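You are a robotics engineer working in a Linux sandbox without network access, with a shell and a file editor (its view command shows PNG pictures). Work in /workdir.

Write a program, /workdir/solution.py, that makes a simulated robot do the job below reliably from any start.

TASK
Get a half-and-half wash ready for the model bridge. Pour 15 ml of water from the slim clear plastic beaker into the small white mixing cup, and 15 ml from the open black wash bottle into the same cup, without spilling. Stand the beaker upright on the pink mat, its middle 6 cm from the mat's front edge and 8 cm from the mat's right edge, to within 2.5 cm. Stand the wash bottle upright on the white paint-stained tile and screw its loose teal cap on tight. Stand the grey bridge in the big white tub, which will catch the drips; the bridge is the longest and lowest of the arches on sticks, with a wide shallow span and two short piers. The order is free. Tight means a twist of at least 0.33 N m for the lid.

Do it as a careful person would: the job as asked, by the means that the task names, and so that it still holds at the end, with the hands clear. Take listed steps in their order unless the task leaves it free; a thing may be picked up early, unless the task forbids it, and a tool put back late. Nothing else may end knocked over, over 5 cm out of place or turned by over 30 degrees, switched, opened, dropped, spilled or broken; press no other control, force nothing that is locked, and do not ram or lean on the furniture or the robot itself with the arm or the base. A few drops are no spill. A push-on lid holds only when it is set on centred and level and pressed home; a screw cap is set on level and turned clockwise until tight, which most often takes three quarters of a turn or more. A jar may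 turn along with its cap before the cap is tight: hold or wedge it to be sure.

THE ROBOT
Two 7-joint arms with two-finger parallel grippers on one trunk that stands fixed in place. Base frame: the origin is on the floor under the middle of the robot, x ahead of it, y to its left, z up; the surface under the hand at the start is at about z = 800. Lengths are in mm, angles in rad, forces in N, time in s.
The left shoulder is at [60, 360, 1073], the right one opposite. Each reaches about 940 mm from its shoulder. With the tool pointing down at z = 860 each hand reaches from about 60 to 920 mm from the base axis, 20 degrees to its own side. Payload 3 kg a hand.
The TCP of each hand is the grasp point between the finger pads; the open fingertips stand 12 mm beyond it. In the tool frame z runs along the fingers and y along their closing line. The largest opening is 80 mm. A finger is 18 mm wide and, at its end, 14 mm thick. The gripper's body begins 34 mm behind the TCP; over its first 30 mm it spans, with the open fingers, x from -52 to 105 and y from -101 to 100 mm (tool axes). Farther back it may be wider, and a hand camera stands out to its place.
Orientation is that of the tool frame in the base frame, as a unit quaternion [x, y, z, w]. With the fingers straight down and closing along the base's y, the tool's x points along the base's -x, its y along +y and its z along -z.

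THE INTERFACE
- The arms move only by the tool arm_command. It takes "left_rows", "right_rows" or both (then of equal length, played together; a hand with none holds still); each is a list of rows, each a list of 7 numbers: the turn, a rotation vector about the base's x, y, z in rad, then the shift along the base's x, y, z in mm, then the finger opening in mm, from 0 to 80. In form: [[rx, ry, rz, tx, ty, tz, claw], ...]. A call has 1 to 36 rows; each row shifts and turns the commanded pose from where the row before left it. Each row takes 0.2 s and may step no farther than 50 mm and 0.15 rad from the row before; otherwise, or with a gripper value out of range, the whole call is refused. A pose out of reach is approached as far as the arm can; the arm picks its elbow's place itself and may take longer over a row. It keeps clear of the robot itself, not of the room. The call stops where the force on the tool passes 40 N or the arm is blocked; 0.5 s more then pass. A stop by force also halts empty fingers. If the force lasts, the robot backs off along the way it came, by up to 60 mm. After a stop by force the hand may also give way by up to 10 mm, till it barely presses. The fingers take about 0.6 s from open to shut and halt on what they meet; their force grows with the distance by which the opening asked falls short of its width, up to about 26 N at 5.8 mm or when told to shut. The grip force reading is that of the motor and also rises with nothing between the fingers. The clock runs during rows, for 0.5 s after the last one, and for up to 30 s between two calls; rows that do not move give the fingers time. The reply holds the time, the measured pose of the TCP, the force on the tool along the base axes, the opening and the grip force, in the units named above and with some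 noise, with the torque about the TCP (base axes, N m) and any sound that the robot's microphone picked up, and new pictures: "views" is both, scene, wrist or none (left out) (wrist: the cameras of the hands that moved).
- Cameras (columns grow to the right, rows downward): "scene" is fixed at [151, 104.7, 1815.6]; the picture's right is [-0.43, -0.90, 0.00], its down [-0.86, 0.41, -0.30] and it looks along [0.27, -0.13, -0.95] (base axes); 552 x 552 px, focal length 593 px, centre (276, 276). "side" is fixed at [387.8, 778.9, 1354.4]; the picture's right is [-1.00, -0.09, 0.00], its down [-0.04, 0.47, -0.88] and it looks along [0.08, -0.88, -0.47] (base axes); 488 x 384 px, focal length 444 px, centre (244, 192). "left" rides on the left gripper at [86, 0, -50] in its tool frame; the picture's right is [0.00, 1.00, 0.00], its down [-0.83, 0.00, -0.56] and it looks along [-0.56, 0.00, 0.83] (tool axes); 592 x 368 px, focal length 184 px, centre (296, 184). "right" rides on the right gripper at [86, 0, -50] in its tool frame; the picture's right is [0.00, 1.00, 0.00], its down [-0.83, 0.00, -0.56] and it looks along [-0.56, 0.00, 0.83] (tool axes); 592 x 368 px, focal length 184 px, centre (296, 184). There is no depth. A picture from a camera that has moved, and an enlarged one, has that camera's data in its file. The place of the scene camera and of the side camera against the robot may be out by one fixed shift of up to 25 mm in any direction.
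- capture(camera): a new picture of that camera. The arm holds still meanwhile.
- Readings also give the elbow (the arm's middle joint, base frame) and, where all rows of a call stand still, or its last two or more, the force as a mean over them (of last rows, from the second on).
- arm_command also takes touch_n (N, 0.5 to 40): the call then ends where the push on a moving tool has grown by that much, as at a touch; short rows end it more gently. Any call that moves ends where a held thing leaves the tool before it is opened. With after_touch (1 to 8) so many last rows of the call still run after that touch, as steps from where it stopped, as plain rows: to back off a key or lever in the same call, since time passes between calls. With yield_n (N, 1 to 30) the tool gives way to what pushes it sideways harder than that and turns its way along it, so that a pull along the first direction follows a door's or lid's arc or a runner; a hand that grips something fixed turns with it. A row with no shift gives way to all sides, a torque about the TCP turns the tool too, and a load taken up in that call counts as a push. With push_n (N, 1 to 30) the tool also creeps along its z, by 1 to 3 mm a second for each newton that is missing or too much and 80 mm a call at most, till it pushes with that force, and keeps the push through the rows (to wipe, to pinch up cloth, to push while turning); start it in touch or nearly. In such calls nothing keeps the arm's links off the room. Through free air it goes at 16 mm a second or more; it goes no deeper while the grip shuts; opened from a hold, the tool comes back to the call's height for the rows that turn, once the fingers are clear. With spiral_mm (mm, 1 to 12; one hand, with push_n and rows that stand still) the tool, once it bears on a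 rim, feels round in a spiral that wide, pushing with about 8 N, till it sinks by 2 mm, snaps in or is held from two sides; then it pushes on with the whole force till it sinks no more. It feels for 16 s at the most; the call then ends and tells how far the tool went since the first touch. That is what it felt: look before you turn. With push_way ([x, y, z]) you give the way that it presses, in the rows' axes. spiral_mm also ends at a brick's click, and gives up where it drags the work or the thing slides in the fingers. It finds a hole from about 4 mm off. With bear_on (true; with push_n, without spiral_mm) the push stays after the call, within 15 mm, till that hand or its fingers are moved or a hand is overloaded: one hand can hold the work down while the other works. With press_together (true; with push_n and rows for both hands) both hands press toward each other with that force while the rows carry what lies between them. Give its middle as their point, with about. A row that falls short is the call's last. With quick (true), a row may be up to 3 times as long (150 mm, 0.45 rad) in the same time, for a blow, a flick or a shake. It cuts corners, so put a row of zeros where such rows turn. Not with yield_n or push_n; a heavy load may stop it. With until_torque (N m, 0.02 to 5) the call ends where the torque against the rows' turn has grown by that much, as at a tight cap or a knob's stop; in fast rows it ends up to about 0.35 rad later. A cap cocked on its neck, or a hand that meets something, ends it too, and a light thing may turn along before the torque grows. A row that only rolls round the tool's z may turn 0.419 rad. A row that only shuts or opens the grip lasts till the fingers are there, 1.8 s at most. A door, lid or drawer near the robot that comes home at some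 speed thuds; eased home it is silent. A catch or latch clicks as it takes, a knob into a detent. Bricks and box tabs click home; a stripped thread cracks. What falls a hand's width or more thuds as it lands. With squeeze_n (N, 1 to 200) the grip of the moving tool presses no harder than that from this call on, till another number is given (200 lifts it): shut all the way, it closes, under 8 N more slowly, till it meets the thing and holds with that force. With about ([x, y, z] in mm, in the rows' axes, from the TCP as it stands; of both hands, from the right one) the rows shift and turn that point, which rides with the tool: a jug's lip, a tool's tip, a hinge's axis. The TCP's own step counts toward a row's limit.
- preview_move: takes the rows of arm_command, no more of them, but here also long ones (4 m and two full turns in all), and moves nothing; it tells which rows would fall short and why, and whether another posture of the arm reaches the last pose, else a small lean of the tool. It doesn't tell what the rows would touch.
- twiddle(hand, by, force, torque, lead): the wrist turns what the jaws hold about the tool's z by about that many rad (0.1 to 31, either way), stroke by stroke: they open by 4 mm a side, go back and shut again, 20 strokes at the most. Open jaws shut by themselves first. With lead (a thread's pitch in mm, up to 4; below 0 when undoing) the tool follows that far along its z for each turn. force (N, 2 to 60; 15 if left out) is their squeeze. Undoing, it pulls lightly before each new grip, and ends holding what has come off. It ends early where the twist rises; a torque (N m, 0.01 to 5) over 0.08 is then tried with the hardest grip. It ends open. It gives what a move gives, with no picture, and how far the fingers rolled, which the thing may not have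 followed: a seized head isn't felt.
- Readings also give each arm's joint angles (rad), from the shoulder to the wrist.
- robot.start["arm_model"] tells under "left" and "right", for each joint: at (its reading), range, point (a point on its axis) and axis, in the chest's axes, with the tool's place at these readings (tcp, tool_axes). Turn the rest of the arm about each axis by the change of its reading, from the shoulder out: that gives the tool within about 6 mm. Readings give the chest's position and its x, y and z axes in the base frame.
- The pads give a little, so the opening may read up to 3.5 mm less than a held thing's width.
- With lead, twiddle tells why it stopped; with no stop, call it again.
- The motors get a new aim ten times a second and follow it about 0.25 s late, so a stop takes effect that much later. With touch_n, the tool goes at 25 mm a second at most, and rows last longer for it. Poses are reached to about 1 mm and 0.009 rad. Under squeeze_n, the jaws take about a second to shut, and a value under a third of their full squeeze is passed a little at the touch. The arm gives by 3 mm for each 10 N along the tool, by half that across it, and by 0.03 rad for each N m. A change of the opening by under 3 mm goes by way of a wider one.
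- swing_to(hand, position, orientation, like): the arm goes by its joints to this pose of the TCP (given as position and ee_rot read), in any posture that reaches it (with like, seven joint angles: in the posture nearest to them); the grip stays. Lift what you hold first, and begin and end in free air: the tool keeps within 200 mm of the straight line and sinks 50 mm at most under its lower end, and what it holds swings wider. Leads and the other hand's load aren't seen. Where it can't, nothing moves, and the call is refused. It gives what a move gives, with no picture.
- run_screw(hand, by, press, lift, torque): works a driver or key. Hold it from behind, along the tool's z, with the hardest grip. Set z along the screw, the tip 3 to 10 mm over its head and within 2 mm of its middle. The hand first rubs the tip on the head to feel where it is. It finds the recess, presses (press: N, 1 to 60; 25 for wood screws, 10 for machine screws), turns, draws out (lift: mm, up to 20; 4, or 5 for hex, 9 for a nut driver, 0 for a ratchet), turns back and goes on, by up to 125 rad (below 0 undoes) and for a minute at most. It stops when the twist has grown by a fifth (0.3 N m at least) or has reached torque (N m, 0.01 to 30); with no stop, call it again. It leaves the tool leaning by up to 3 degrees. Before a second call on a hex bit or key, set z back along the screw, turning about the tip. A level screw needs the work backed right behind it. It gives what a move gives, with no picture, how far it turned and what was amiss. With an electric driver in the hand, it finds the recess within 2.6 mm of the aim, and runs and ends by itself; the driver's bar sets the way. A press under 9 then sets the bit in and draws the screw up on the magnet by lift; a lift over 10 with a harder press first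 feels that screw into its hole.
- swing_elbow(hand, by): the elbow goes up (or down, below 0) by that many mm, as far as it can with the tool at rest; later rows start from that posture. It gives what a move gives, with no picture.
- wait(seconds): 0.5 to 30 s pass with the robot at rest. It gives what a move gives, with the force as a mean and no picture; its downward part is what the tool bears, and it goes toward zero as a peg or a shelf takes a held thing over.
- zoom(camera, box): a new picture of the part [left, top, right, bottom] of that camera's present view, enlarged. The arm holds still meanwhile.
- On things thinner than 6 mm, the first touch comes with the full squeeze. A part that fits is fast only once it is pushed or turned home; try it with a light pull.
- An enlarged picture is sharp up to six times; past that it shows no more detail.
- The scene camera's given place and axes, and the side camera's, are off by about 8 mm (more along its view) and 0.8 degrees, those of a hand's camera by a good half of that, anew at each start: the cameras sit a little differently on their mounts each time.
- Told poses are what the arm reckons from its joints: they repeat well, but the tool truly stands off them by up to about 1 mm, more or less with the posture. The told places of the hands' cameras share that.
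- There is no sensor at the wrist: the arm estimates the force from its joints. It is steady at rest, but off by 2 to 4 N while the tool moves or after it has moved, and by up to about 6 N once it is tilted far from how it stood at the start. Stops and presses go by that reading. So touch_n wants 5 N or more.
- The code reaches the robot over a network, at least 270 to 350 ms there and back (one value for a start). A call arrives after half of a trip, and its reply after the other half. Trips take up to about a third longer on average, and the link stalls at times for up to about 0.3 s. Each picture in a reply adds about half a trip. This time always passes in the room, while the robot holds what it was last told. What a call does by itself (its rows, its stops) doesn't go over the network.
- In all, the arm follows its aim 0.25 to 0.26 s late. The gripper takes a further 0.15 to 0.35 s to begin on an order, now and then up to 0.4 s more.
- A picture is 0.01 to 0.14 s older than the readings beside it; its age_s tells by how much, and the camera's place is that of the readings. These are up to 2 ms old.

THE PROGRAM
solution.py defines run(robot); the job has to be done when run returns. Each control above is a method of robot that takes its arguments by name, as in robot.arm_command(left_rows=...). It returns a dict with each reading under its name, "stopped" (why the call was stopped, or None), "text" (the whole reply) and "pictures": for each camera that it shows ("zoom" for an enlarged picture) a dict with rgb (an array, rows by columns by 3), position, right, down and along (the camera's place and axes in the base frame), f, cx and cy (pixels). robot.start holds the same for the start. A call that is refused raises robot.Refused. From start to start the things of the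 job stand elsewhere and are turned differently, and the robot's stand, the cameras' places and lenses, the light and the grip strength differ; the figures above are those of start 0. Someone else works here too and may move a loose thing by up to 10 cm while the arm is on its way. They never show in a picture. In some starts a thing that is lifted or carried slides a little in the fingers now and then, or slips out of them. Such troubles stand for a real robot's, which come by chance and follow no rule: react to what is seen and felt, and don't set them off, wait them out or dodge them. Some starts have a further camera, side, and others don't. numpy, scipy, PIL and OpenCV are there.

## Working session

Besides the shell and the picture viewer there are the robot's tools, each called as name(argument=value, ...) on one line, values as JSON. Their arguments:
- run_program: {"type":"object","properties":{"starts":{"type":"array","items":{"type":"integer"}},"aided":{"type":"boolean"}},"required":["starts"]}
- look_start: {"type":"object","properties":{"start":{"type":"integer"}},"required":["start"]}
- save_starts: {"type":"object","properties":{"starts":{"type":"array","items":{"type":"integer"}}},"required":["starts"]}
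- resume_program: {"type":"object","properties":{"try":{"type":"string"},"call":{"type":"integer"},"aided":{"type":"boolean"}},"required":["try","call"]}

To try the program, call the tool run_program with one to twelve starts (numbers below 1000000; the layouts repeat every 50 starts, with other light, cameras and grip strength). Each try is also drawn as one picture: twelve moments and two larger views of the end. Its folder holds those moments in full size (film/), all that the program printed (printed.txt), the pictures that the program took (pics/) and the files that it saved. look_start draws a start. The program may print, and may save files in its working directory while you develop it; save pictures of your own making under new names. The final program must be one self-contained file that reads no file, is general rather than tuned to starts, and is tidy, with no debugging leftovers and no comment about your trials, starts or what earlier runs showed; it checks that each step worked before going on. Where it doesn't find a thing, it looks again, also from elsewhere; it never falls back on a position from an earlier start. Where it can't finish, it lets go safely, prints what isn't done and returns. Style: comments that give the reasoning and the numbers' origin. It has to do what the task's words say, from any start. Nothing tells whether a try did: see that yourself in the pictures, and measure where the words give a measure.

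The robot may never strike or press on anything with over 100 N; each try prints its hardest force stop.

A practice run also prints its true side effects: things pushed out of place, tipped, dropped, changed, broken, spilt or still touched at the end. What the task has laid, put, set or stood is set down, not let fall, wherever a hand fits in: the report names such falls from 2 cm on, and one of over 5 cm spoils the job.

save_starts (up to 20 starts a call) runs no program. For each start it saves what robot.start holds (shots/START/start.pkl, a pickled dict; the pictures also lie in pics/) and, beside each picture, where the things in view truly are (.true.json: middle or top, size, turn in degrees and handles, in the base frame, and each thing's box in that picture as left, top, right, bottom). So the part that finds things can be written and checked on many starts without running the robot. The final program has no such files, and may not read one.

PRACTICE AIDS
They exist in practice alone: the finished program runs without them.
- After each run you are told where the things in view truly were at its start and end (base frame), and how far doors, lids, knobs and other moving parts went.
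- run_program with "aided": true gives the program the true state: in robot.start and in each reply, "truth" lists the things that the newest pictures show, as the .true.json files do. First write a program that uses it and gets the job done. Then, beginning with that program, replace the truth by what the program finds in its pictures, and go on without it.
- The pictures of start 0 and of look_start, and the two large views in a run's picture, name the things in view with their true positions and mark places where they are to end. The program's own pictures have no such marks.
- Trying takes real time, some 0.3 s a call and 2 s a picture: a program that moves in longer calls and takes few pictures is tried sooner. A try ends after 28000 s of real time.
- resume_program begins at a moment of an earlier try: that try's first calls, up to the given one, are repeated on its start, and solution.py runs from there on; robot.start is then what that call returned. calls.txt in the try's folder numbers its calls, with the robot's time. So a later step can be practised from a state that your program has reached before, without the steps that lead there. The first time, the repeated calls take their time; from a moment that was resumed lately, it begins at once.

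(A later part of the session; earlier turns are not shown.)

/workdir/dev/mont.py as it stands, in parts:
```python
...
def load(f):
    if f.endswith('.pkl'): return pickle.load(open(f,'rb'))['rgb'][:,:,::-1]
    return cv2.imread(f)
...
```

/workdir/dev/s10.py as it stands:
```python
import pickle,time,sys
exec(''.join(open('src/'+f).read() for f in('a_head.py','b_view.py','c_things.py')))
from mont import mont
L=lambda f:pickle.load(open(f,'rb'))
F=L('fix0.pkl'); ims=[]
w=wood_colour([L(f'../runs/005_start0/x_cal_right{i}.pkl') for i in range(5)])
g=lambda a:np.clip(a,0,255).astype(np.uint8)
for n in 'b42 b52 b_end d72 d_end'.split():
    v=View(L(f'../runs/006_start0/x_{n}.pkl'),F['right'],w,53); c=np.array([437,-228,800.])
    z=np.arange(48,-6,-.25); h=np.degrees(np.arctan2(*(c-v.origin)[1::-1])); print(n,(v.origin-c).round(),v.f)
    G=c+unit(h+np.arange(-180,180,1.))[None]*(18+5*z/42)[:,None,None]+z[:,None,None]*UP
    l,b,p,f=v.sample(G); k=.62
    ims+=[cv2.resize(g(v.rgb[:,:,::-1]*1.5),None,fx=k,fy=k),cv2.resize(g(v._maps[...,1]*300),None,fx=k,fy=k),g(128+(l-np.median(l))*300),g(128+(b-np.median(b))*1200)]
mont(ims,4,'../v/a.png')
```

```bash
cd /workdir && cat dev/mont.py; ls runs/011_start0 runs/011_start0/pics runs/006_start0 v; cat dev/e4.py; cat dev/e5.py; python3 -c "
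import pickle
S=pickle.load(open('shots/0/start.pkl','rb'))
print(S.keys()); print(S['arm_model'])
"
```

```text
import sys,pickle,numpy as np,cv2,glob
def load(f):
    if f.endswith('.pkl'): return pickle.load(open(f,'rb'))['rgb'][:,:,::-1]
    return cv2.imread(f)
def mont(ims,cols,out,scale=1,labels=None):
    ims=[cv2.resize(np.ascontiguousarray(i),None,fx=scale,fy=scale,interpolation=cv2.INTER_AREA if scale<1 else cv2.INTER_CUBIC) if scale!=1 else i for i in ims]
    h=max(i.shape[0] for i in ims); w=max(i.shape[1] for i in ims)
    rows=(len(ims)+cols-1)//cols
    W=np.zeros((h*rows,w*cols,3),np.uint8)
    for k,i in enumerate(ims):
        if i.ndim==2: i=np.dstack([i]*3)
        W[h*(k//cols):h*(k//cols)+i.shape[0],w*(k%cols):w*(k%cols)+i.shape[1]]=i
        if labels: cv2.putText(W,str(labels[k]),(w*(k%cols)+3,h*(k//cols)+13),0,0.45,(0,255,255),1)
    cv2.imwrite(out,W)
if __name__=='__main__':
    out,cols,scale=sys.argv[1],int(sys.argv[2]),float(sys.argv[3])
    fs=sys.argv[4:]
    mont([load(f) for f in fs],cols,'/workdir/v/'+out+'.png',scale,[f.split('/')[-1][:-4] for f in fs])
runs/006_start0:
calls.txt
film
film.png
pics
printed.txt
solution.py
x_a0.pkl
x_a1.pkl
x_a2.pkl
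x_b42.pkl
x_b44.pkl
x_b46.pkl
x_b48.pkl
x_b50.pkl
x_b52.pkl
x_b54.pkl
x_b54w.pkl
x_b_end.pkl
x_b_side.pkl
x_c0.pkl
x_c1.pkl
x_c2.pkl
x_d62.pkl
x_d68.pkl
x_d72.pkl
x_d75.pkl
x_d78.pkl
x_d81.pkl
x_d_end.pkl
x_e.pkl

runs/011_start0:
calls.txt
film
film.png
pics
printed.txt
solution.py
x_b0.pkl
x_b0z.pkl
x_b1.pkl
x_b10.pkl
x_b11.pkl
x_b12.pkl
x_b2.pkl
x_b3.pkl
x_b4.pkl
x_b5.pkl
x_b6.pkl
x_b7.pkl
x_b8.pkl
x_b9.pkl
x_r0.pkl
x_r1.pkl
x_r2.pkl
x_r3.pkl

runs/011_start0/pics:
000_left.json
000_left.png
000_right.json
000_right.png
000_scene.json
000_scene.png
000_side.json
000_side.png
005_left.json
005_left.png
006_zoom.json
006_zoom.png
009_left.json
009_left.png
011_left.json
011_left.png
013_left.json
013_left.png
021_left.json
021_left.png
023_left.json
023_left.png
026_left.json
026_left.png
028_left.json
028_left.png
031_left.json
031_left.png
035_left.json
035_left.png
037_left.json
037_left.png
038_zoom.json
038_zoom.png
043_left.json
043_left.png
044_zoom.json
044_zoom.png
046_left.json
046_left.png
049_left.json
049_left.png
050_zoom.json
050_zoom.png
051_zoom.json
051_zoom.png

v:
a.png
b.png
c.png
def run(robot):
    b=B(robot); h='right'
    b.go(h,[450,-330,980],ori(90,-10)); b.zoom_at(h,'puddle',[437,-250,810],70)
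    b.go(h,[560,-470,960],ori(90,50)); b.go(h,[560,-470,885],ori(90,56)); b.zoom_at(h,'bk',[560,-319,838],45)
    b.go(h,[560,-470,1000],ori(90,50)); b.go(h,[347,-280,1000],ori(90,56));  b.go(h,[347,-280,950],ori(90,56))
    h='left'; T=b.truth
    b.go(h,[320,220,900],ori(90)); b.go(h,[320,220,814.5],ori(90),step=15); b.grip(h,0)
    b.go(h,[320,220,940],ori(90)); b.go(h,[347,-30,925],ori(90)); b.go(h,[347,-30,916],ori(90))
    z=lambda n:(b.zoom_at('right',n,[347,-30,880],45),print(T.get('lid'),T.get('wash bottle')))
    z('k0'); b.pic('left','l0')
    r=b.go(h,[347,-30,890],ori(90),step=2,touch_n=6); z('k1')
    for i in range(6):
        r=b.upd(robot.arm_command(left_rows=[[0,0,-.17,0,0,0,0]]*6,push_n=28 if i else 10,until_torque=.55))
        print(i,r['stopped'],r['left_position'],r['left_force'],r['left_ft_torque'],r['left_finger_gap'],r['left_joint angles'],r['time']); z(f'k{i+2}')
        if r['stopped']: print(r['text']); break
    b.grip(h,60); b.go(h,[347,-30,980]); z('k9')
def aim(h,p): return rz(h)@ry(-p)@np.diag([1.,-1,-1])
def both(b,tl,tr,**kw):
    n=max(len(b.rows('left',*tl,45,.145)),len(b.rows('right',*tr,45,.145)))
    z=[[0,0,0,0,0,0,80]]
    r=b.upd(b.r.arm_command(left_rows=b.rows('left',*tl,45,.145,n)+z,right_rows=b.rows('right',*tr,45,.145,n)+z,**kw))
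    print(r['stopped'],r['time'],r['left_joint angles'],r['right_joint angles']); return r
def run(robot):
    b=B(robot); out={h:[robot.start['pictures'][h]] for h in('left','right')}
    for (x,y,z,hd,p) in [(360,190,1100,180,10),(420,400,1040,260,20),(400,400,1110,170,12),(420,230,1060,90,12)]:
        r=both(b,([x,y,z],aim(hd,p)),([x,-y,z],aim(-hd,p)),views='wrist')
        for h in out: out[h].append(r['pictures'][h])
    out['truth']=b.truth
    pickle.dump(out,open('survey.pkl','wb'))
dict_keys(['stopped', 'text', 'time', 'left_position', 'left_ee_rot', 'left_force', 'left_ft_torque', 'left_finger_gap', 'left_grip_force', 'left_joint angles', 'left_elbow', 'right_position', 'right_ee_rot', 'right_force', 'right_ft_torque', 'right_finger_gap', 'right_grip_force', 'right_joint angles', 'right_elbow', 'chest position', 'chest axes', 'pictures', 'arm_model'])
{'left': {'at': [0.38362, 0.00768, 0.11449, 1.76767, -0.0007, 1.36659, 0.49829], 'range': [[-2.86234, 2.86234], [-1.72788, 1.72788], [-2.86234, 2.86234], [0.10472, 3.03687], [-2.86234, 2.86234], [-0.57596, 3.12414], [-3.64774, 2.07694]], 'point': [[60.0, 360.0, 0.0], [60.0, 360.0, 0.0], [62.2, 359.1, 316.0], [134.7, 319.7, 315.4], [479.8, 132.0, 318.2], [479.8, 132.0, 318.2], [557.0, 90.0, 211.1]], 'axis': [[0.0, 0.0, -1.0], [0.3742, 0.9273, 0.0], [-0.0071, 0.0029, -1.0], [0.4777, 0.8785, -0.0009], [-0.8601, 0.4679, 0.2031], [0.4779, 0.8784, -0.0002], [0.0004, 0.0, 1.0]], 'slides': [False, False, False, False, False, False, False], 'tcp': [557.0, 90.0, 111.1], 'tool_axes': [[-1.0, 0.0, 0.0004], [0.0, 1.0, 0.0], [-0.0004, 0.0, -1.0]]}, 'right': {'at': [0.04608, -0.45658, 0.08552, 2.46161, 0.04032, 1.13708, 0.10402], 'range': [[-2.86234, 2.86234], [-1.72788, 1.72788], [-2.86234, 2.86234], [0.10472, 3.03687], [-2.86234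, 2.86234], [-0.57596, 3.12414], [-3.64774, 2.07694]], 'point': [[60.0, -360.0, 0.0], [60.0, -360.0, 0.0], [-79.2, -366.4, 283.6], [-5.8, -356.0, 319.9], [374.7, -312.3, 232.7], [374.7, -312.3, 232.7], [462.0, -303.2, 125.6]], 'axis': [[0.0, 0.0, 1.0], [-0.046, 0.9989, 0.0], [-0.4405, -0.0203, 0.8975], [-0.1224, 0.9918, -0.0376], [0.9017, 0.0953, -0.4216], [-0.1056, 0.9944, -0.001], [-0.0014, -0.0012, -1.0]], 'slides': [False, False, False, False, False, False, False], 'tcp': [461.9, -303.3, 25.6], 'tool_axes': [[-1.0, -0.0017, 0.0014], [-0.0017, 1.0, -0.0012], [-0.0014, -0.0012, -1.0]]}}
```

View /workdir/start0/pics/000_scene.png

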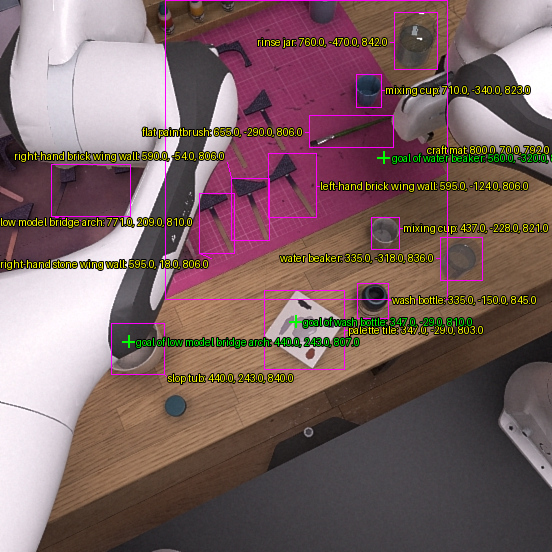

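```bash
cd /workdir && python3 dev/mont.py a 2 1 runs/011_start0/x_b0.pkl runs/011_start0/x_b0z.pkl runs/004_start0/x_br.pkl runs/011_start0/x_r3.pkl; cat runs/011_start0/printed.txt | cut -c1-250 | head -20; cat runs/006_start0/printed.txt | cut -c1-200 | head -70
```

```text
go left [ 419.9  260.8 1099.9] err [-0.1  0.8 -0.1] None q [0.288, -0.569, -0.019, 2.548, -0.007, 1.159, 0.274] F [-1.1, 0.5, -0.5] t 1.9
swing left [-0.88  0.17  1.29  2.5   1.46 -0.23  1.72] got [-0.904, 0.194, 1.316, 2.496, 1.461, -0.251, 1.71] dq 1.47 dt 3.4 None [559.7, 269.8, 950.1]
STOP stopped in row 6 (left hand): the arm was blocked (forearm on something outside); the commanded pose is now the measured one
go left [653.4 258.3 905.2] err [-105.7    9.    33.6] 0.47 q [-0.372, 0.511, 0.773, 2.089, 1.637, -0.332, 1.361] F [-1.0, 2.0, -1.4] t 8.0
[('low model bridge arch', [771.0, 209.0, 810.0], -104.0, 5, [794.0, 825.0]), ('slop tub', [440.0, 243.0, 840.0], -19.0, 0, [800.0, 880.0]), ('stone tunnel portal', [878.0, 305.0, 833.0], -92.0, 44, [804.0, 862.0]), ('brick tunnel portal', [816.0, 41
STOP stopped in row 4 (left hand): the arm was blocked (forearm on something outside); the commanded pose is now the measured one
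go left [674.1 255.7 892.5] err [-118.4   14.7   70. ] 0.44 q [-0.356, 0.606, 0.77, 1.986, 1.66, -0.37, 1.281] F [-2.9, 1.3, -4.0] t 10.5
grip left 0 0.0 19.4 [-3.1, 1.2, -3.7] None
[('low model bridge arch', [771.0, 209.0, 810.0], -104.0, 5, [794.0, 825.0]), ('slop tub', [440.0, 243.0, 840.0], -19.0, 0, [800.0, 880.0]), ('stone tunnel portal', [878.0, 305.0, 833.0], -92.0, 44, [804.0, 862.0]), ('brick tunnel portal', [816.0, 41
STOP stopped in row 2 (left hand): the arm was blocked (forearm on something outside); the commanded pose is now the measured one
go left [674.4 255.6 892.2] err [-103.1   11.6   57.7] 0.44 q [-0.356, 0.609, 0.77, 1.983, 1.662, -0.372, 1.279] F [-2.7, 2.4, -2.4] t 14.5
[('low model bridge arch', [771.0, 209.0, 810.0], -104.0, 5, [794.0, 825.0]), ('slop tub', [440.0, 243.0, 840.0], -19.0, 0, [800.0, 880.0]), ('stone tunnel portal', [878.0, 305.0, 833.0], -92.0, 44, [804.0, 862.0]), ('brick tunnel portal', [816.0, 41
STOP stopped in row 2 (left hand): the arm was blocked; the commanded pose is now the measured one
go left [665.8 254.9 886.2] err [-56.7   3.9  38.7] 0.56 q [-0.304, 0.557, 0.703, 2.082, 1.475, -0.326, 1.517] F [-2.3, 3.2, -3.7] t 17.2
STOP stopped in row 5 (left hand): the arm was blocked; the commanded pose is now the measured one
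go left [646.4 264.4 865.1] err [16.4 -5.6 17.6] 20.33 q [-0.077, 0.606, 0.538, 2.091, 1.417, -0.567, 2.056] F [-2.4, 0.7, -3.1] t 19.1
STOP stopped in row 2 (left hand): the arm was blocked (forearm on something outside); the commanded pose is now the measured one
go left [640.2 274.  871.6] err [10.2  4.  49.1] 19.35 q [-0.098, 0.574, 0.546, 2.131, 1.403, -0.569, 2.087] F [-0.7, 0.0, -2.8] t 21.1
grip left 42 41.9 0.1 [-0.8, 0.1, -2.6] None
STOP stopped in row 3 (left hand): the arm was blocked; the commanded pose is now the measured one
go left [ 399.4  400.3 1100.1] err [-0.6  0.3  0.1] 0.26 q [0.122, -0.695, -0.211, 2.621, -0.141, 1.206, 0.009] F [-0.2, 1.1, 0.0] t 2.9
go right [ 334.9 -367.2  970.8] err [-0.1  0.8  0.8] 0.26 q [-0.244, -0.314, -0.349, 2.822, 0.773, 1.405, 0.569] F [-1.9, 2.0, 0.3] t 7.0
go right [ 335.2 -363.1  869.3] err [ 0.2 -0.1 -0.7] 0.2 q [-0.185, 0.061, -0.337, 2.786, 0.948, 1.264, 0.26] F [-1.5, 1.3, 0.8] t 8.4
go right [ 334.6 -317.9  850.7] err [-0.4  0.1  0.7] 0.39 q [-0.112, 0.089, -0.255, 2.831, 1.112, 1.187, 0.218] F [-1.7, 0.3, -1.4] t 10.5
grip right 0 53.3 26.0 [-1.8, 1.5, -0.9] None
go right [ 335.3 -317.8  905.1] err [0.3 0.2 0.1] 0.02 q [-0.133, -0.141, -0.272, 2.885, 0.998, 1.234, 0.396] F [-0.6, 0.4, -0.7] t 15.2
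{'name': 'water beaker', 'centre': [336.0, -317.0, 890.0], 'size': [56.0, 55.0, 72.0], 'yaw': 70.0, 'tilt': 0, 'foot_top_z': [854.0, 927.0]}
go right [ 437.2 -270.5  895.4] err [0.2 0.4 0.3] 0.24 q [0.026, 0.01, -0.106, 2.667, 1.171, 1.019, 0.55] F [-2.2, 0.0, -3.3] t 18.1
go right [ 437.5 -274.4  861.5] err [ 0.5 -0.2 -0.1] 0.31 q [0.14, -0.007, 0.021, 2.728, 0.918, 0.538, 0.908] F [-2.0, 2.1, -2.6] t 20.8
go right [ 436.8 -274.   860.6] err [-0.2  0.2 -0.5] 0.27 q [0.155, -0.014, 0.038, 2.745, 0.815, 0.473, 1.018] F [-0.7, -0.2, -1.7] t 23.2
{'name': 'water beaker', 'centre': [437.0, -283.0, 849.0], 'size': [56.0, 55.0, 72.0], 'yaw': 64.0, 'tilt': 42, 'foot_top_z': [799.0, 900.0]} 0
go right [ 436.7 -274.5  862. ] err [-0.3 -0.4 -0.3] 0.26 q [0.155, -0.019, 0.044, 2.749, 0.745, 0.466, 1.091] F [-2.2, 0.8, -1.0] t 25.4
{'name': 'water beaker', 'centre': [437.0, -284.0, 851.0], 'size': [56.0, 55.0, 72.0], 'yaw': 63.0, 'tilt': 44, 'foot_top_z': [800.0, 902.0]} 0
go right [ 437.  -274.1  863.8] err [ 0.  -0.2  0.3] 0.35 q [0.161, -0.03, 0.052, 2.759, 0.693, 0.438, 1.147] F [-1.9, 0.3, -2.5] t 27.5
{'name': 'water beaker', 'centre': [437.0, -284.0, 853.0], 'size': [56.0, 55.0, 72.0], 'yaw': 62.0, 'tilt': 46, 'foot_top_z': [802.0, 904.0]} 0
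go right [ 437.3 -273.8  864.1] err [ 0.3 -0.  -0.6] 0.44 q [0.157, -0.03, 0.058, 2.759, 0.606, 0.435, 1.234] F [-2.3, 0.4, -1.1] t 29.6
{'name': 'water beaker', 'centre': [437.0, -284.0, 854.0], 'size': [56.0, 55.0, 72.0], 'yaw': 62.0, 'tilt': 48, 'foot_top_z': [803.0, 904.0]} 0
go right [ 436.9 -272.9  866.6] err [-0.1  0.6  0.7] 0.41 q [0.157, -0.044, 0.068, 2.773, 0.534, 0.41, 1.306] F [0.0, -0.1, -1.6] t 31.8
{'name': 'water beaker', 'centre': [437.0, -284.0, 857.0], 'size': [56.0, 55.0, 72.0], 'yaw': 60.0, 'tilt': 50, 'foot_top_z': [806.0, 907.0]} 0
go right [ 436.8 -273.4  866.8] err [-0.2 -0.1 -0.3] 0.26 q [0.15, -0.044, 0.075, 2.772, 0.445, 0.414, 1.382] F [-1.1, -0.8, -1.6] t 34.0
{'name': 'water beaker', 'centre': [437.0, -284.0, 857.0], 'size': [56.0, 55.0, 72.0], 'yaw': 60.0, 'tilt': 52, 'foot_top_z': [807.0, 908.0]} 0
go right [ 437.  -272.9  868.3] err [ 0.   0.1 -0. ] 0.32 q [0.143, -0.051, 0.084, 2.775, 0.368, 0.412, 1.463] F [-1.1, 0.0, -2.3] t 36.1
{'name': 'water beaker', 'centre': [437.0, -284.0, 859.0], 'size': [56.0, 55.0, 72.0], 'yaw': 59.0, 'tilt': 53, 'foot_top_z': [809.0, 910.0]} 0
go right [ 436.7 -274.4  861.6] err [-0.3 -0.2  0. ] 0.26 q [0.147, -0.009, 0.017, 2.731, 0.901, 0.531, 0.923] F [-2.6, 1.3, -1.4] t 43.2
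go right [ 437.1 -294.8  900. ] err [0.1 0.7 0. ] 0.15 q [-0.056, 0.091, -0.178, 2.615, 1.162, 1.239, 0.445] F [-1.7, 1.1, 0.4] t 46.4
go right [ 560.4 -320.4  890. ] err [ 0.4 -0.4  0. ] 0.23 q [-0.079, 0.386, -0.162, 2.204, 1.157, 1.321, 0.545] F [-1.1, 0.2, 0.1] t 49.0
go right [ 559.5 -320.   858. ] err [-0.5  0.   0. ] 0.23 q [-0.084, 0.459, -0.152, 2.187, 1.183, 1.3, 0.492] F [-2.1, 0.7, -0.4] t 50.4
STOP stopped in row 4 (right hand): the force on the tool changed by as much as was asked; the commanded pose now lies on the row's line, as far along as the tool got
go right [ 559.9 -319.2  852.5] err [-0.1  0.8  4.5] 0.36 q [-0.086, 0.475, -0.15, 2.176, 1.18, 1.3, 0.483] F [-1.1, 1.2, 0.4] t 52.2
time: 52.2
left_position: [399.7, 399.8, 1100.4]
left_ee_rot: [0.0, 1.0, 0.0, 0.0]
left_force: [0.2, 1.2, -1.6]
left_ft_torque: [0.11, 0.01, -0.01]
left_finger_gap: 80.0
left_grip_force: 0.1
left_joint angles: [0.122, -0.693, -0.208, 2.62, -0.141, 1.208, 0.012]
left_elbow: [-76.2, 393.9, 1368.0]
right_position: [559.9, -319.2, 852.5]
right_ee_rot: [0.604, 0.608, 0.363, -0.365]
right_force: [-1.1, 1.2, 0.4]
right_ft_torque: [-0.28, -0.1, -0.05]
right_finger_gap: 53.3
right_grip_force: 25.4
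right_joint angles: [-0.086, 0.475, -0.15, 2.176, 1.18, 1.3, 0.483]
right_elbow: [275.1, -391.0, 1317.0]
right joints allow a turn about the tool's z of: [1.571, -4.189]
chest position: [0.0, 0.0, 1073.2]
chest axes: [[1.0, 0.0, 0.0], [0.0, 1.0, 0.0], [0.0, 0.0, 1.0]]
stopped in row 4 (right hand): the force on the tool changed by as much as was asked; the commanded pose now lies on the row's line, as far along as the tool got
grip right 80 80.0 0.0 [-0.8, 0.7, 0.5] None
go right [ 559.8 -421.   895.2] err [-0.2 -1.   0.2] 0.19 q [-0.206, 0.452, -0.243, 2.079, 1.025, 1.47, 0.522] F [-1.8, 0.5, 0.5] t 55.7
go right [ 399.5 -379.1  949.1] err [-0.5  0.9 -0.9] 0.19 q [-0.208, -0.061, -0.3, 2.632, 0.888, 1.395, 0.51] F [-0.2, 1.5, 0.2] t 57.5
go right [ 335.  -195.5  882.6] err [ 0.  -0.5  0.6] 0.27 q [0.079, -0.058, -0.028, 2.922, 1.492, 1.134, 0.302] F [-1.6, 1.0, 0.2] t 59.7
go right [ 335.2 -149.5  851.9] err [ 0.2  0.5 -0.1] 0.54 q [0.164, 0.099, 0.059, 2.857, 1.696, 1.1, 0.208] F [-2.3, 1.6, 1.2] t 61.8
grip right 0 42.8 25.2 [-1.4, 1.5, 0.3] None
go right [ 335.1 -149.8  907.5] err [0.1 0.2 0.5] 0.41 q [0.168, -0.15, 0.065, 2.927, 1.616, 1.094, 0.408] F [-0.8, 1.3, -0.5] t 66.0
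{'name': 'wash bottle', 'centre': [336.0, -150.0, 901.0], 'size': [44.0, 44.0, 90.0], 'yaw': 132.0, 'tilt': 0, 'foot_top_z': [856.0, 946.0]}
go right [ 437.2 -281.5  903.8] err [ 0.2  0.5 -0.2] 0.48 q [-0.061, 0.099, -0.157, 2.618, 1.208, 1.269, 0.429] F [-1.9, 1.9, -0.9] t 69.8
go right [ 437.4 -276.1  853.3] err [ 0.4  0.1 -0.4] 0.18 q [0.152, 0.003, 0.075, 2.768, 0.499, 0.368, 1.332] F [0.4, 0.4, -2.2] t 73.0
go right [ 437.  -277.4  850.4] err [ 0.  -0.3 -0.1] 0.18 q [0.152, 0.01, 0.068, 2.775, 0.15, 0.349, 1.649] F [-0.4, -2.2, -1.6] t 75.7
{'name': 'wash bottle', 'centre': [437.0, -283.0, 847.0], 'size': [44.0, 44.0, 90.0], 'yaw': 152.0, 'tilt': 62, 'foot_top_z': [799.0, 896.0]}
go right [ 436.7 -277.4  854.6] err [-0.3  0.1 -0.1] 0.41 q [0.15, 0.0, 0.065, 2.761, -0.124, 0.398, 1.899] F [0.0, -1.1, -2.1] t 78.4
{'name': 'wash bottle', 'centre': [437.0, -284.0, 852.0], 'size': [44.0, 44.0, 90.0], 'yaw': 157.0, 'tilt': 68, 'foot_top_z': [806.0, 897.0]}
go right [ 438.3 -277.5  857.6] err [ 1.3 -0.   0. ] 0.45 q [0.154, -0.003, 0.07, 2.744, -0.297, 0.443, 2.065] F [-1.2, -1.2, -0.7] t 80.8
{'name': 'wash bottle', 'centre': [438.0, -284.0, 855.0], 'size': [44.0, 44.0, 90.0], 'yaw': 161.0, 'tilt': 72, 'foot_top_z': [812.0, 899.0]}
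go right [ 436.5 -277.5  859.6] err [-0.5 -0.2 -0.1] 0.13 q [-1.232, -0.44, 1.655, 2.717, 0.576, 0.534, 1.466] F [-1.0, -1.7, -1.0] t 85.6
{'name': 'wash bottle', 'centre': [436.0, -284.0, 858.0], 'size': [44.0, 44.0, 90.0], 'yaw': 164.0, 'tilt': 75, 'foot_top_z': [816.0, 899.0]}
go right [ 437.4 -277.1  861.8] err [ 0.4 -0.   0. ] 0.14 q [-1.218, -0.496, 1.662, 2.704, 0.557, 0.565, 1.503] F [-1.1, -1.2, -1.7] t 87.8
{'name': 'wash bottle', 'centre': [438.0, -284.0, 860.0], 'size': [44.0, 44.0, 90.0], 'yaw': 167.0, 'tilt': 78, 'foot_top_z': [821.0, 900.0]}
```

View /workdir/v/a.png

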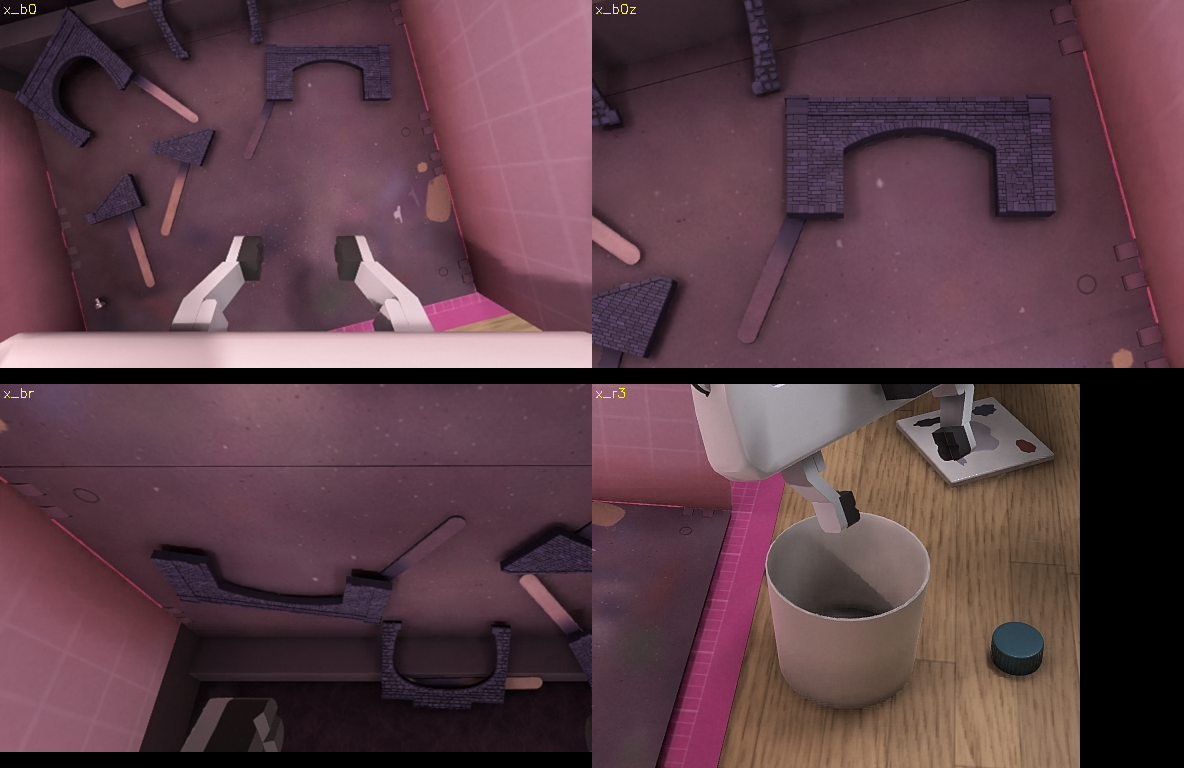

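```bash
cd /workdir/dev && python3 s10.py; cat e3.py
```

```text
b42 [  4.  15. 121.] 493.3
b52 [  5.  25. 116.] 482.8
b_end [  5.  11. 126.] 515.9
d72 [ 6. 33. 84.] 352.0
d_end [  5.  22. 102.] 409.6
def sideR(head,phi): return ori(head+180,-phi)
def pourpose(lipw,head,phi,tilt,r,up):
    R=sideR(head,phi-tilt); v=rz(head)@ry(tilt)@np.array([r,0,up]); return lipw-v,R
def run(robot):
    b=B(robot); b.fixed=robot.start['pictures']
    T=b.truth; c=lambda n:np.array(T[n]['centre'])
    b.go('left',[400,400,1100],ori())
    h='right'; cup=c('mixing cup'); cup[2]=842
    bk=c('water beaker'); bk[2]=850; head=90; u=rz(head)[:,0]; phi=62
    b.go(h,bk-u*50+[0,0,120],sideR(head,phi))
    b.go(h,bk-u*45+[0,0,20],sideR(head,phi)); b.pic(h,'a0')
    b.go(h,bk,sideR(head,phi),step=15)
    b.grip(h,0); b.pic(h,'a1')
    b.go(h,bk+[0,0,55],sideR(head,phi),step=15); b.pic(h,'a2'); print(T['water beaker'])
    b.go(h,*pourpose(cup-u*12+[0,0,70],head,phi,10,27.5,22),step=15)
    b.go(h,*pourpose(cup-u*11+[0,0,20],head,phi,38,27.5,22),step=8,ang=.06)
    for t in (42,44,46,48,50,52,54):
        b.go(h,*pourpose(cup-u*11+[0,0,17],head,phi,t,27.5,22),ang=.01)
        b.zoom_at(h,f'b{t}',cup,36); print(T['water beaker'], b.last['text'].count('sound'))
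    b.upd(robot.wait(seconds=3)); b.zoom_at(h,f'b54w',cup,36)
    b.zoom_at('side','b_side',cup,80)
    b.go(h,*pourpose(cup-u*11+[0,0,20],head,phi,38,27.5,22),ang=.08); b.zoom_at(h,f'b_end',cup,36)
    b.go(h,*pourpose(cup-u*40+[0,0,80],head,phi,0,27.5,22),step=15,ang=.08)
    b.go(h,[560,-320,890],sideR(head,phi),step=15)
    b.go(h,[560,-320,858],sideR(head,phi),step=15)
    r=b.go(h,[560,-320,848],sideR(head,phi),step=3,touch_n=6); print(r['text'])
    b.grip(h,80)
    b.go(h,[560,-420,895],sideR(head,phi))
    b.go(h,[400,-380,950],sideR(head,phi))
    bk=c('wash bottle'); bk[2]=852; phi=65
    b.go(h,bk-u*45+[0,0,30],sideR(head,phi)); b.pic(h,'c0')
    b.go(h,bk,sideR(head,phi),step=15)
    b.grip(h,0); b.pic(h,'c1')
    b.go(h,bk+[0,0,55],sideR(head,phi),step=15); b.pic(h,'c2'); print(T['wash bottle'])
    b.go(h,*pourpose(cup-u*40+[0,0,100],head,phi,0,14,38),step=15)
    b.go(h,*pourpose(cup-u*9+[0,0,22],head,phi,55,14,38),step=8,ang=.08)
    for t in (62,68,72,75,78,81):
        b.go(h,*pourpose(cup-u*9+[0,0,14],head,phi,t,14,38),ang=.015)
        b.zoom_at(h,f'd{t}',cup,36); print(T['wash bottle'])
    b.go(h,*pourpose(cup-u*9+[0,0,22],head,phi,55,14,38),step=8,ang=.1); b.zoom_at(h,f'd_end',cup,36)
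    b.go(h,*pourpose(cup-u*40+[0,0,100],head,phi,0,14,38),step=15)
    t=c('palette tile')
    b.go(h,[t[0],t[1],900],sideR(head,phi),step=15)
    b.go(h,[t[0],t[1],865],sideR(head,phi),step=15)
    b.go(h,[t[0],t[1],855],sideR(head,phi),step=3,touch_n=6)
    b.grip(h,80)
    b.go(h,[t[0],t[1]-60,900],sideR(head,phi))
    b.go(h,[400,-300,1050],ori(0,0)); b.pic(h,'e')
```

View /workdir/v/a.png

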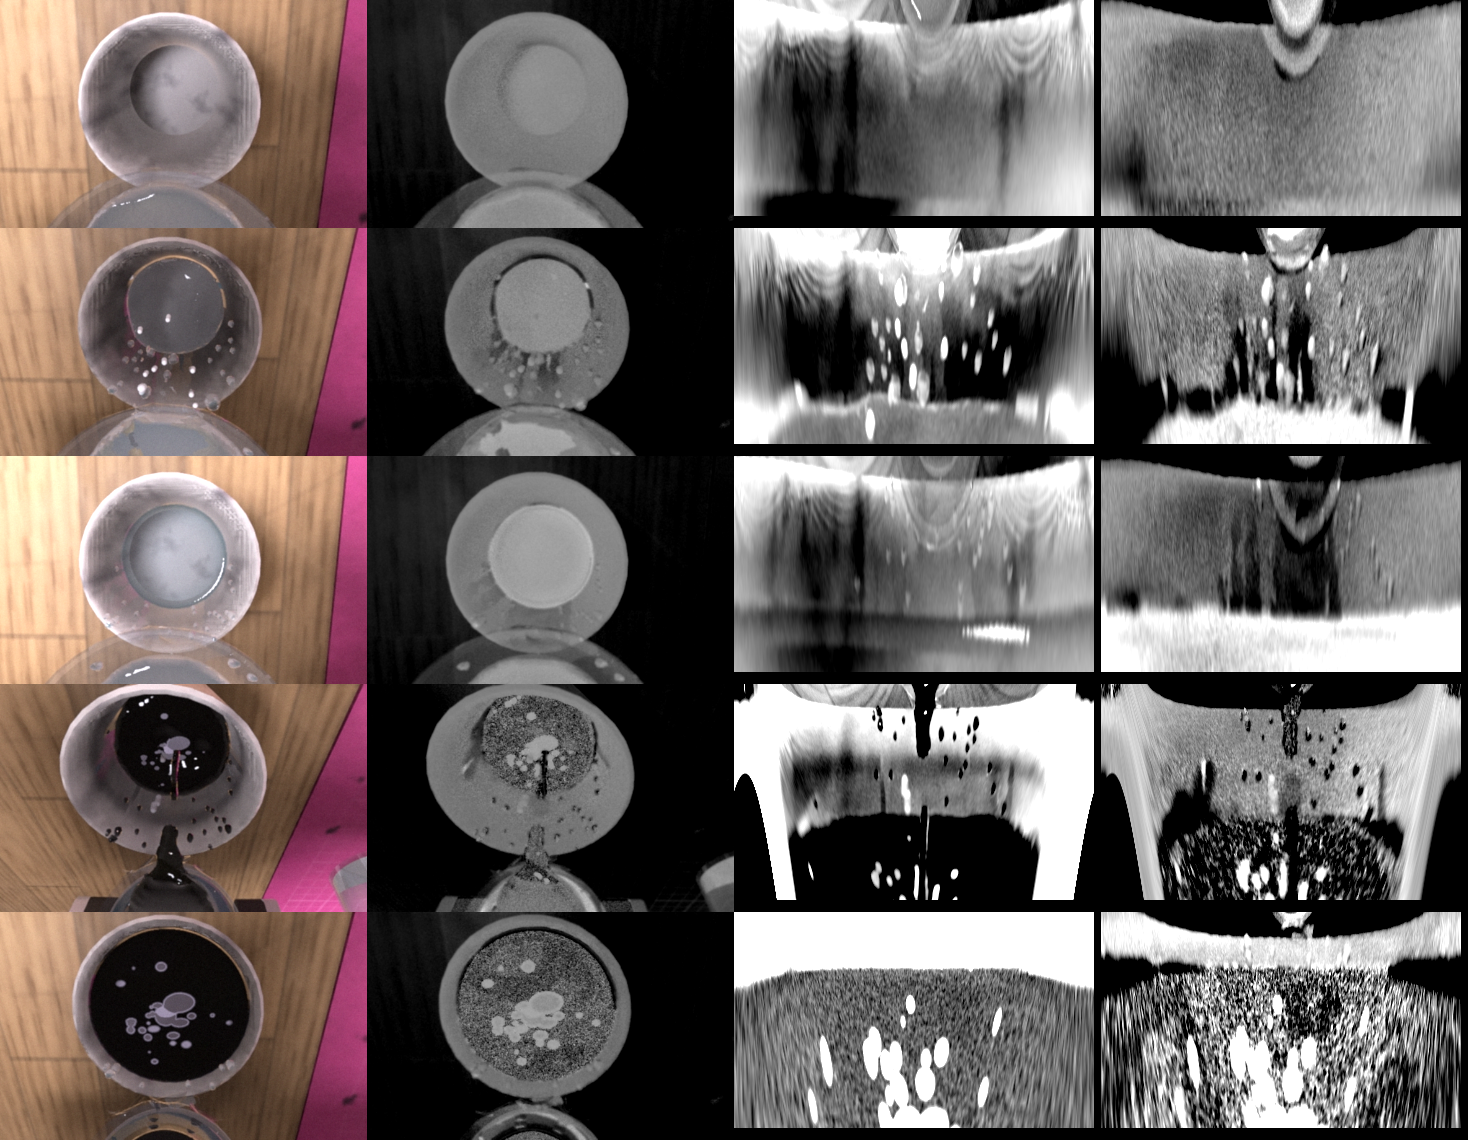

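```bash
cd /workdir/dev && python3 -c "
import pickle,numpy as np
np.set_printoptions(precision=3,suppress=True)
L=lambda f:pickle.load(open(f,'rb'))
print(L('fix0.pkl'))
for n in 'b42 b_end d_end'.split():
    P=L(f'../runs/006_start0/x_{n}.pkl'); print({k:v for k,v in P.items() if k not in('rgb','state','truth')},P['rgb'].shape,P['state']['right_position'],P['state']['right_ee_rot'])
for k,v in list(L('fix8b.pkl').items())[:6]: print(k,v)
from scipy.spatial.transform import Rotation as R
for s in range(0,50,5):
    S=L(f'../shots/{s}/start.pkl')
    for h in('left','right'):
        P=S['pictures'][h]; M=R.from_quat(S[h+'_ee_rot']).as_matrix()
        print(s,h,M.T@(np.array(P['position'])-S[h+'_position']),M.T@P['along'],P['f'],S[h+'_position'],S['chest position'])
"; cat s4.py; cat ../runs/006_start0/calls.txt | head -20 | cut -c1-200
```

```text
{'left': array([-1.457,  1.079, -5.944, -0.007, -0.003,  0.005]), 'right': array([ 4.922, -0.601, 16.539, -0.003, -0.014, -0.008])}
{'position': array([ 436.5, -209.5,  936.9]), 'right': array([1.   , 0.001, 0.003]), 'down': array([ 0.001, -0.968,  0.25 ]), 'along': array([ 0.004, -0.25 , -0.968]), 'f': 493.3, 'cx': 294.7, 'cy': 214.9, 'age_s': 0.025, 'cam': 'right'} (368, 592, 3) [436.8, -274.0, 860.6] [0.696, 0.698, 0.123, -0.121]
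{'position': array([ 437. , -214.9,  942. ]), 'right': array([ 1.   ,  0.002, -0.003]), 'down': array([ 0.002, -0.983,  0.184]), 'along': array([-0.003, -0.184, -0.983]), 'f': 515.9, 'cx': 294.6, 'cy': 216.3, 'age_s': 0.026, 'cam': 'right'} (368, 592, 3) [436.7, -274.4, 861.6] [0.692, 0.692, 0.145, -0.146]
{'position': array([ 437.3, -199.4,  917.4]), 'right': array([ 1.   ,  0.002, -0.005]), 'down': array([ 0.004, -0.91 ,  0.414]), 'along': array([-0.004, -0.414, -0.91 ]), 'f': 409.6, 'cx': 294.9, 'cy': 211.9, 'age_s': 0.019, 'cam': 'right'} (368, 592, 3) [436.8, -276.1, 853.2] [0.704, 0.705, 0.059, -0.062]
(1, 'left') (array([ 4.227, -0.837,  1.071, -0.003, -0.004,  0.004]), (np.float32(-0.5140458), np.float32(-0.04032661)))
(1, 'right') (array([-2.073,  3.268,  3.747, -0.002,  0.002,  0.012]), (np.float32(-0.5535344), np.float32(-0.037796147)))
(3, 'left') (array([-3.823, -2.437, -2.457, -0.008,  0.004, -0.007]), (np.float32(-0.5349675), np.float32(-0.035176586)))
(3, 'right') (array([ 0.547, -3.646, -7.232,  0.004,  0.   , -0.008]), (np.float32(-0.5660273), np.float32(-0.022992417)))
(7, 'left') (array([-1.544,  3.869, -1.528,  0.002, -0.001,  0.007]), (np.float32(-0.49566525), np.float32(-0.0016141385)))
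(7, 'right') (array([ 2.585,  0.589, 12.521, -0.001, -0.006,  0.005]), (np.float32(-0.4874168), np.float32(-0.02850171)))
0 left [ 86.    0.4 -50.4] [-0.562 -0.001  0.827] 183.7 [556.9, 89.8, 1184.1] [0.0, 0.0, 1073.2]
0 right [ 86.1     0.172 -50.128] [-0.562 -0.     0.827] 183.7 [461.8, -303.2, 1098.6] [0.0, 0.0, 1073.2]
5 left [ 86.4   0.4 -50.4] [-0.562 -0.     0.827] 183.7 [475.5, 286.4, 1147.1] [0.2, -0.1, 1072.9]
5 right [ 86.6   0.6 -50.3] [-0.562 -0.001  0.827] 183.7 [623.4, -173.1, 1145.3] [0.2, -0.1, 1072.9]
10 left [ 86.398  -0.573 -50.473] [-0.562  0.003  0.827] 183.7 [463.9, 272.5, 1133.3] [-0.0, 0.0, 1073.0]
10 right [ 86.   -0.4 -50.2] [-0.562  0.001  0.827] 183.7 [505.3, -153.3, 1099.5] [-0.0, 0.0, 1073.0]
15 left [ 86.3  -0.3 -50.6] [-0.562  0.001  0.827] 183.7 [650.7, 245.8, 1098.4] [-0.1, 0.0, 1073.0]
15 right [ 85.7  -0.8 -50.4] [-0.561  0.001  0.828] 183.7 [485.8, -218.0, 1167.2] [-0.1, 0.0, 1073.0]
20 left [ 85.8   0.3 -50.6] [-0.562  0.001  0.827] 183.7 [588.8, 161.0, 1116.7] [0.0, -0.1, 1072.9]
20 right [ 85.599   0.371 -50.1  ] [-0.562  0.     0.827] 183.7 [488.6, -220.1, 1098.5] [0.0, -0.1, 1072.9]
25 left [ 85.9   0.  -50.5] [-0.563  0.001  0.827] 183.7 [566.6, 281.4, 1094.8] [0.1, -0.1, 1072.9]
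25 right [ 87.3  -0.1 -48.8] [-0.562  0.001  0.827] 183.7 [609.8, -298.8, 1178.3] [0.1, -0.1, 1072.9]
30 left [ 85.8  -0.2 -50.8] [-0.562 -0.001  0.827] 183.7 [677.8, 131.2, 1106.3] [-0.1, 0.0, 1073.1]
30 right [ 85.6   0.3 -50.2] [-0.562 -0.001  0.827] 183.7 [563.5, -341.7, 1094.5] [-0.1, 0.0, 1073.1]
35 left [ 86.4   0.4 -50.6] [-0.562  0.001  0.827] 183.7 [507.0, 121.1, 1183.3] [0.1, 0.1, 1073.0]
35 right [ 86.2   0.4 -50.1] [-0.562  0.001  0.827] 183.7 [560.6, -329.0, 1153.5] [0.1, 0.1, 1073.0]
40 left [ 86.3   0.4 -50.6] [-0.563 -0.001  0.827] 183.7 [596.0, 163.4, 1133.4] [-0.1, -0.1, 1072.9]
40 right [ 86.501   0.827 -50.17 ] [-0.563 -0.002  0.826] 183.7 [529.6, -272.7, 1199.4] [-0.1, -0.1, 1072.9]
45 left [ 86.2   0.  -50.7] [-0.562 -0.002  0.827] 183.7 [614.3, 235.8, 1130.1] [-0.0, -0.1, 1073.0]
45 right [ 85.6   0.1 -50.3] [-0.562 -0.002  0.827] 183.7 [611.1, -340.7, 1094.2] [-0.0, -0.1, 1073.0]
import pickle,time,sys
exec(''.join(open('src/'+f).read() for f in('a_head.py','b_view.py','c_things.py')))
L=lambda f:pickle.load(open(f,'rb'))
np.set_printoptions(precision=1,suppress=True,linewidth=170)
F=L('fix8.pkl'); out={}
for s in (1,3,7,10,13,17,18,36,41,47):
    S=L(f'../runs/008_start{s}/survey.pkl'); T=S['truth']; V=[]
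    for h in HANDS:
        t=time.time(); w=wood_colour(S[h]); m=calibrate(S[h],w); m2=calibrate(S[h][1:],w); out[s,h]=m,w
        print(s,h,len(grain_matches([View(p,m,w) for p in S[h]],4)),(m-F[s,h])[:3],np.degrees(m-F[s,h])[3:]*10,(m2-m)[:3],round(time.time()-t,1))
        V+=[View(p,m,w) for p in S[h]]
    print('  corner',find_mat_corner(V)-np.array(T['craft mat']['centre'])+[300,470,0])
pickle.dump(out,open('fix8b.pkl','wb'))
1 2.9 s arm_command
2 7.0 s arm_command
3 8.4 s arm_command
4 8.7 s capture
5 10.5 s arm_command
6 13.1 s arm_command
7 13.4 s capture
8 15.2 s arm_command
9 15.5 s capture
10 18.1 s arm_command
11 20.8 s arm_command
12 23.2 s arm_command
13 23.6 s zoom
14 25.4 s arm_command
15 25.7 s zoom
16 27.5 s arm_command
17 27.8 s zoom
18 29.6 s arm_command
19 30.0 s zoom
20 31.8 s arm_command
```

```bash
cd /workdir && cut -c1-220 runs/010_start0/printed.txt | grep -v "^go"; cat dev/s11.py | head -40
```

```text
swing left [-0.01 -0.67 -0.34  2.72 -0.24  1.07 -0.16] got [-0.016, -0.665, -0.328, 2.719, -0.225, 1.073, -0.171] dq 0.17 dt 1.3 None [380.0, 479.5, 1050.2]
swing right [-0.92 -1.26  1.71  1.79  1.29  1.38 -0.48] got [-0.925, -1.246, 1.721, 1.785, 1.278, 1.361, -0.473] dq 0.88 dt 2.6 None [320.2, 220.2, 899.1]
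grip right 0 32.9 25.8 [-1.2, -1.0, -0.7] None
swing right [-0.64 -1.17  1.38  2.46  1.17  1.37 -2.84] got [-0.613, -1.072, 1.386, 2.473, 1.115, 1.288, -2.803] dq 2.38 dt 4.2 None [346.7, -29.9, 959.9]
swing left [ 1.58 -1.12 -1.6   2.74  0.88  0.6  -2.38] got [1.576, -1.14, -1.6, 2.74, 0.862, 0.585, -2.374] dq 2.22 dt 4.0 None [429.8, 150.0, 1000.0]
STOP stopped in row 5 (right hand): the force on the tool changed by as much as was asked; the commanded pose now lies on the row's line, as far along as the tool got
None [347.7, -30.4, 900.8] [-1.2, -1.2, 8.4] [0.05, 0.19, 0.04] [-0.684, -1.267, 1.527, 2.482, 1.344, 1.354, 1.62] 137.0
[('lid', [348.0, -30.0, 893.0], 122.0, 0), ('wash bottle', [348.0, -30.0, 852.0], 116.0, 0)]
[('lid', [348.0, -30.0, 905.0], 122.0, 0), ('wash bottle', [348.0, -30.0, 864.0], 116.0, 0)]
[('lid', [430.0, 1.0, 1053.0], -145.0, 1), ('wash bottle', [429.0, 1.0, 1011.0], -151.0, 1)]
grip left 0 43.1 25.6 [-2.2, 4.0, -1.3] None
[('lid', [430.0, 1.0, 1053.0], -145.0, 0), ('wash bottle', [430.0, 1.0, 1011.0], -151.0, 0)]
0 None [430.0, 0.8, 1059.9] [-0.8, 0.3, -0.1] [0.01, -0.05, 0.04] [0.13, -0.32, -0.12] 0.305 149.9 []
[('lid', [430.0, 1.0, 1052.0], -156.0, 0), ('wash bottle', [430.0, 1.0, 1011.0], -151.0, 0)]
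1 None [429.9, 0.7, 1059.7] [-0.9, -1.4, 0.1] [0.14, -0.03, 0.01] [0.16, -0.33, 0.03] 0.485 152.2 []
[('lid', [430.0, 1.0, 1052.0], -168.0, 0), ('wash bottle', [430.0, 1.0, 1011.0], -151.0, 0)]
2 None [430.1, 0.1, 1059.8] [-2.0, -2.5, -1.0] [0.28, -0.17, 0.02] [0.07, -0.32, -0.15] 0.668 154.3 []
[('lid', [430.0, 1.0, 1052.0], -179.0, 0), ('wash bottle', [430.0, 1.0, 1011.0], -151.0, 0)]
3 None [430.1, 0.0, 1060.0] [-0.5, 0.7, -3.8] [-0.07, 0.01, -0.02] [0.0, -0.28, -0.24] 0.857 156.6 []
[('lid', [430.0, 1.0, 1052.0], 170.0, 0), ('wash bottle', [430.0, 1.0, 1011.0], -151.0, 0)]
4 None [429.8, 0.2, 1059.9] [-2.8, -2.3, -2.5] [-0.13, 0.01, 0.25] [-0.07, -0.32, -0.52] 1.035 158.8 []
[('lid', [430.0, 1.0, 1052.0], 159.0, 0), ('wash bottle', [429.0, 1.0, 1011.0], -151.0, 0)]
5 None [429.5, 1.1, 1059.3] [-4.5, 0.3, -1.8] [0.04, 0.1, 0.57] [0.18, -0.28, -0.49] 1.218 161.0 []
[('lid', [430.0, 2.0, 1052.0], 148.0, 0), ('wash bottle', [430.0, 2.0, 1011.0], -157.0, 0)]
6 None [429.9, 0.0, 1059.4] [-1.6, -2.4, -1.5] [0.03, 0.02, 0.41] [-0.1, -0.26, -0.63] 1.407 163.2 []
[('lid', [430.0, 3.0, 1052.0], 145.0, 0), ('wash bottle', [430.0, 3.0, 1011.0], -157.0, 0)]
7 None [429.6, 0.3, 1059.6] [-1.9, -3.7, -1.7] [0.04, 0.15, 0.47] [-0.04, -0.35, -0.42] 1.597 165.4 []
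[('lid', [430.0, 4.0, 1052.0], 140.0, 1), ('wash bottle', [430.0, 3.0, 1011.0], -158.0, 1)]
grip left 80 79.7 0.0 [-2.5, 4.1, -2.1] None
STOP stopped in row 5 (right hand): the force on the tool changed by as much as was asked; the commanded pose now lies on the row's line, as far along as the tool got
grip right 80 79.7 0.1 [-0.8, -1.9, -1.8] None
[('lid', [347.0, -27.0, 893.0], 139.0, 0), ('wash bottle', [347.0, -27.0, 852.0], -160.0, 0)]
import pickle,time,sys
exec(''.join(open('src/'+f).read() for f in('a_head.py','b_view.py','c_things.py')))
L=lambda f:pickle.load(open(f,'rb'))
F=L('fix8b.pkl')
def pt(s,h,i,u,w,ax,val):
    S=L(f'../runs/008_start{s}/survey.pkl')
    v=View(S[h][i],*F[s,h]); d=v.axes@np.r_[(np.array([u%829,w%515])/1.4-v.centre)/v.f,1]; o=v.origin
    return (o+d*(val-o[ax])/d[ax]).round()
print(pt(1,'right',4,738,1357,2,740),pt(1,'right',4,712,1362,2,740),pt(1,'right',4,549,1483,2,740),pt(1,'left',2,588,775,2,740))
```

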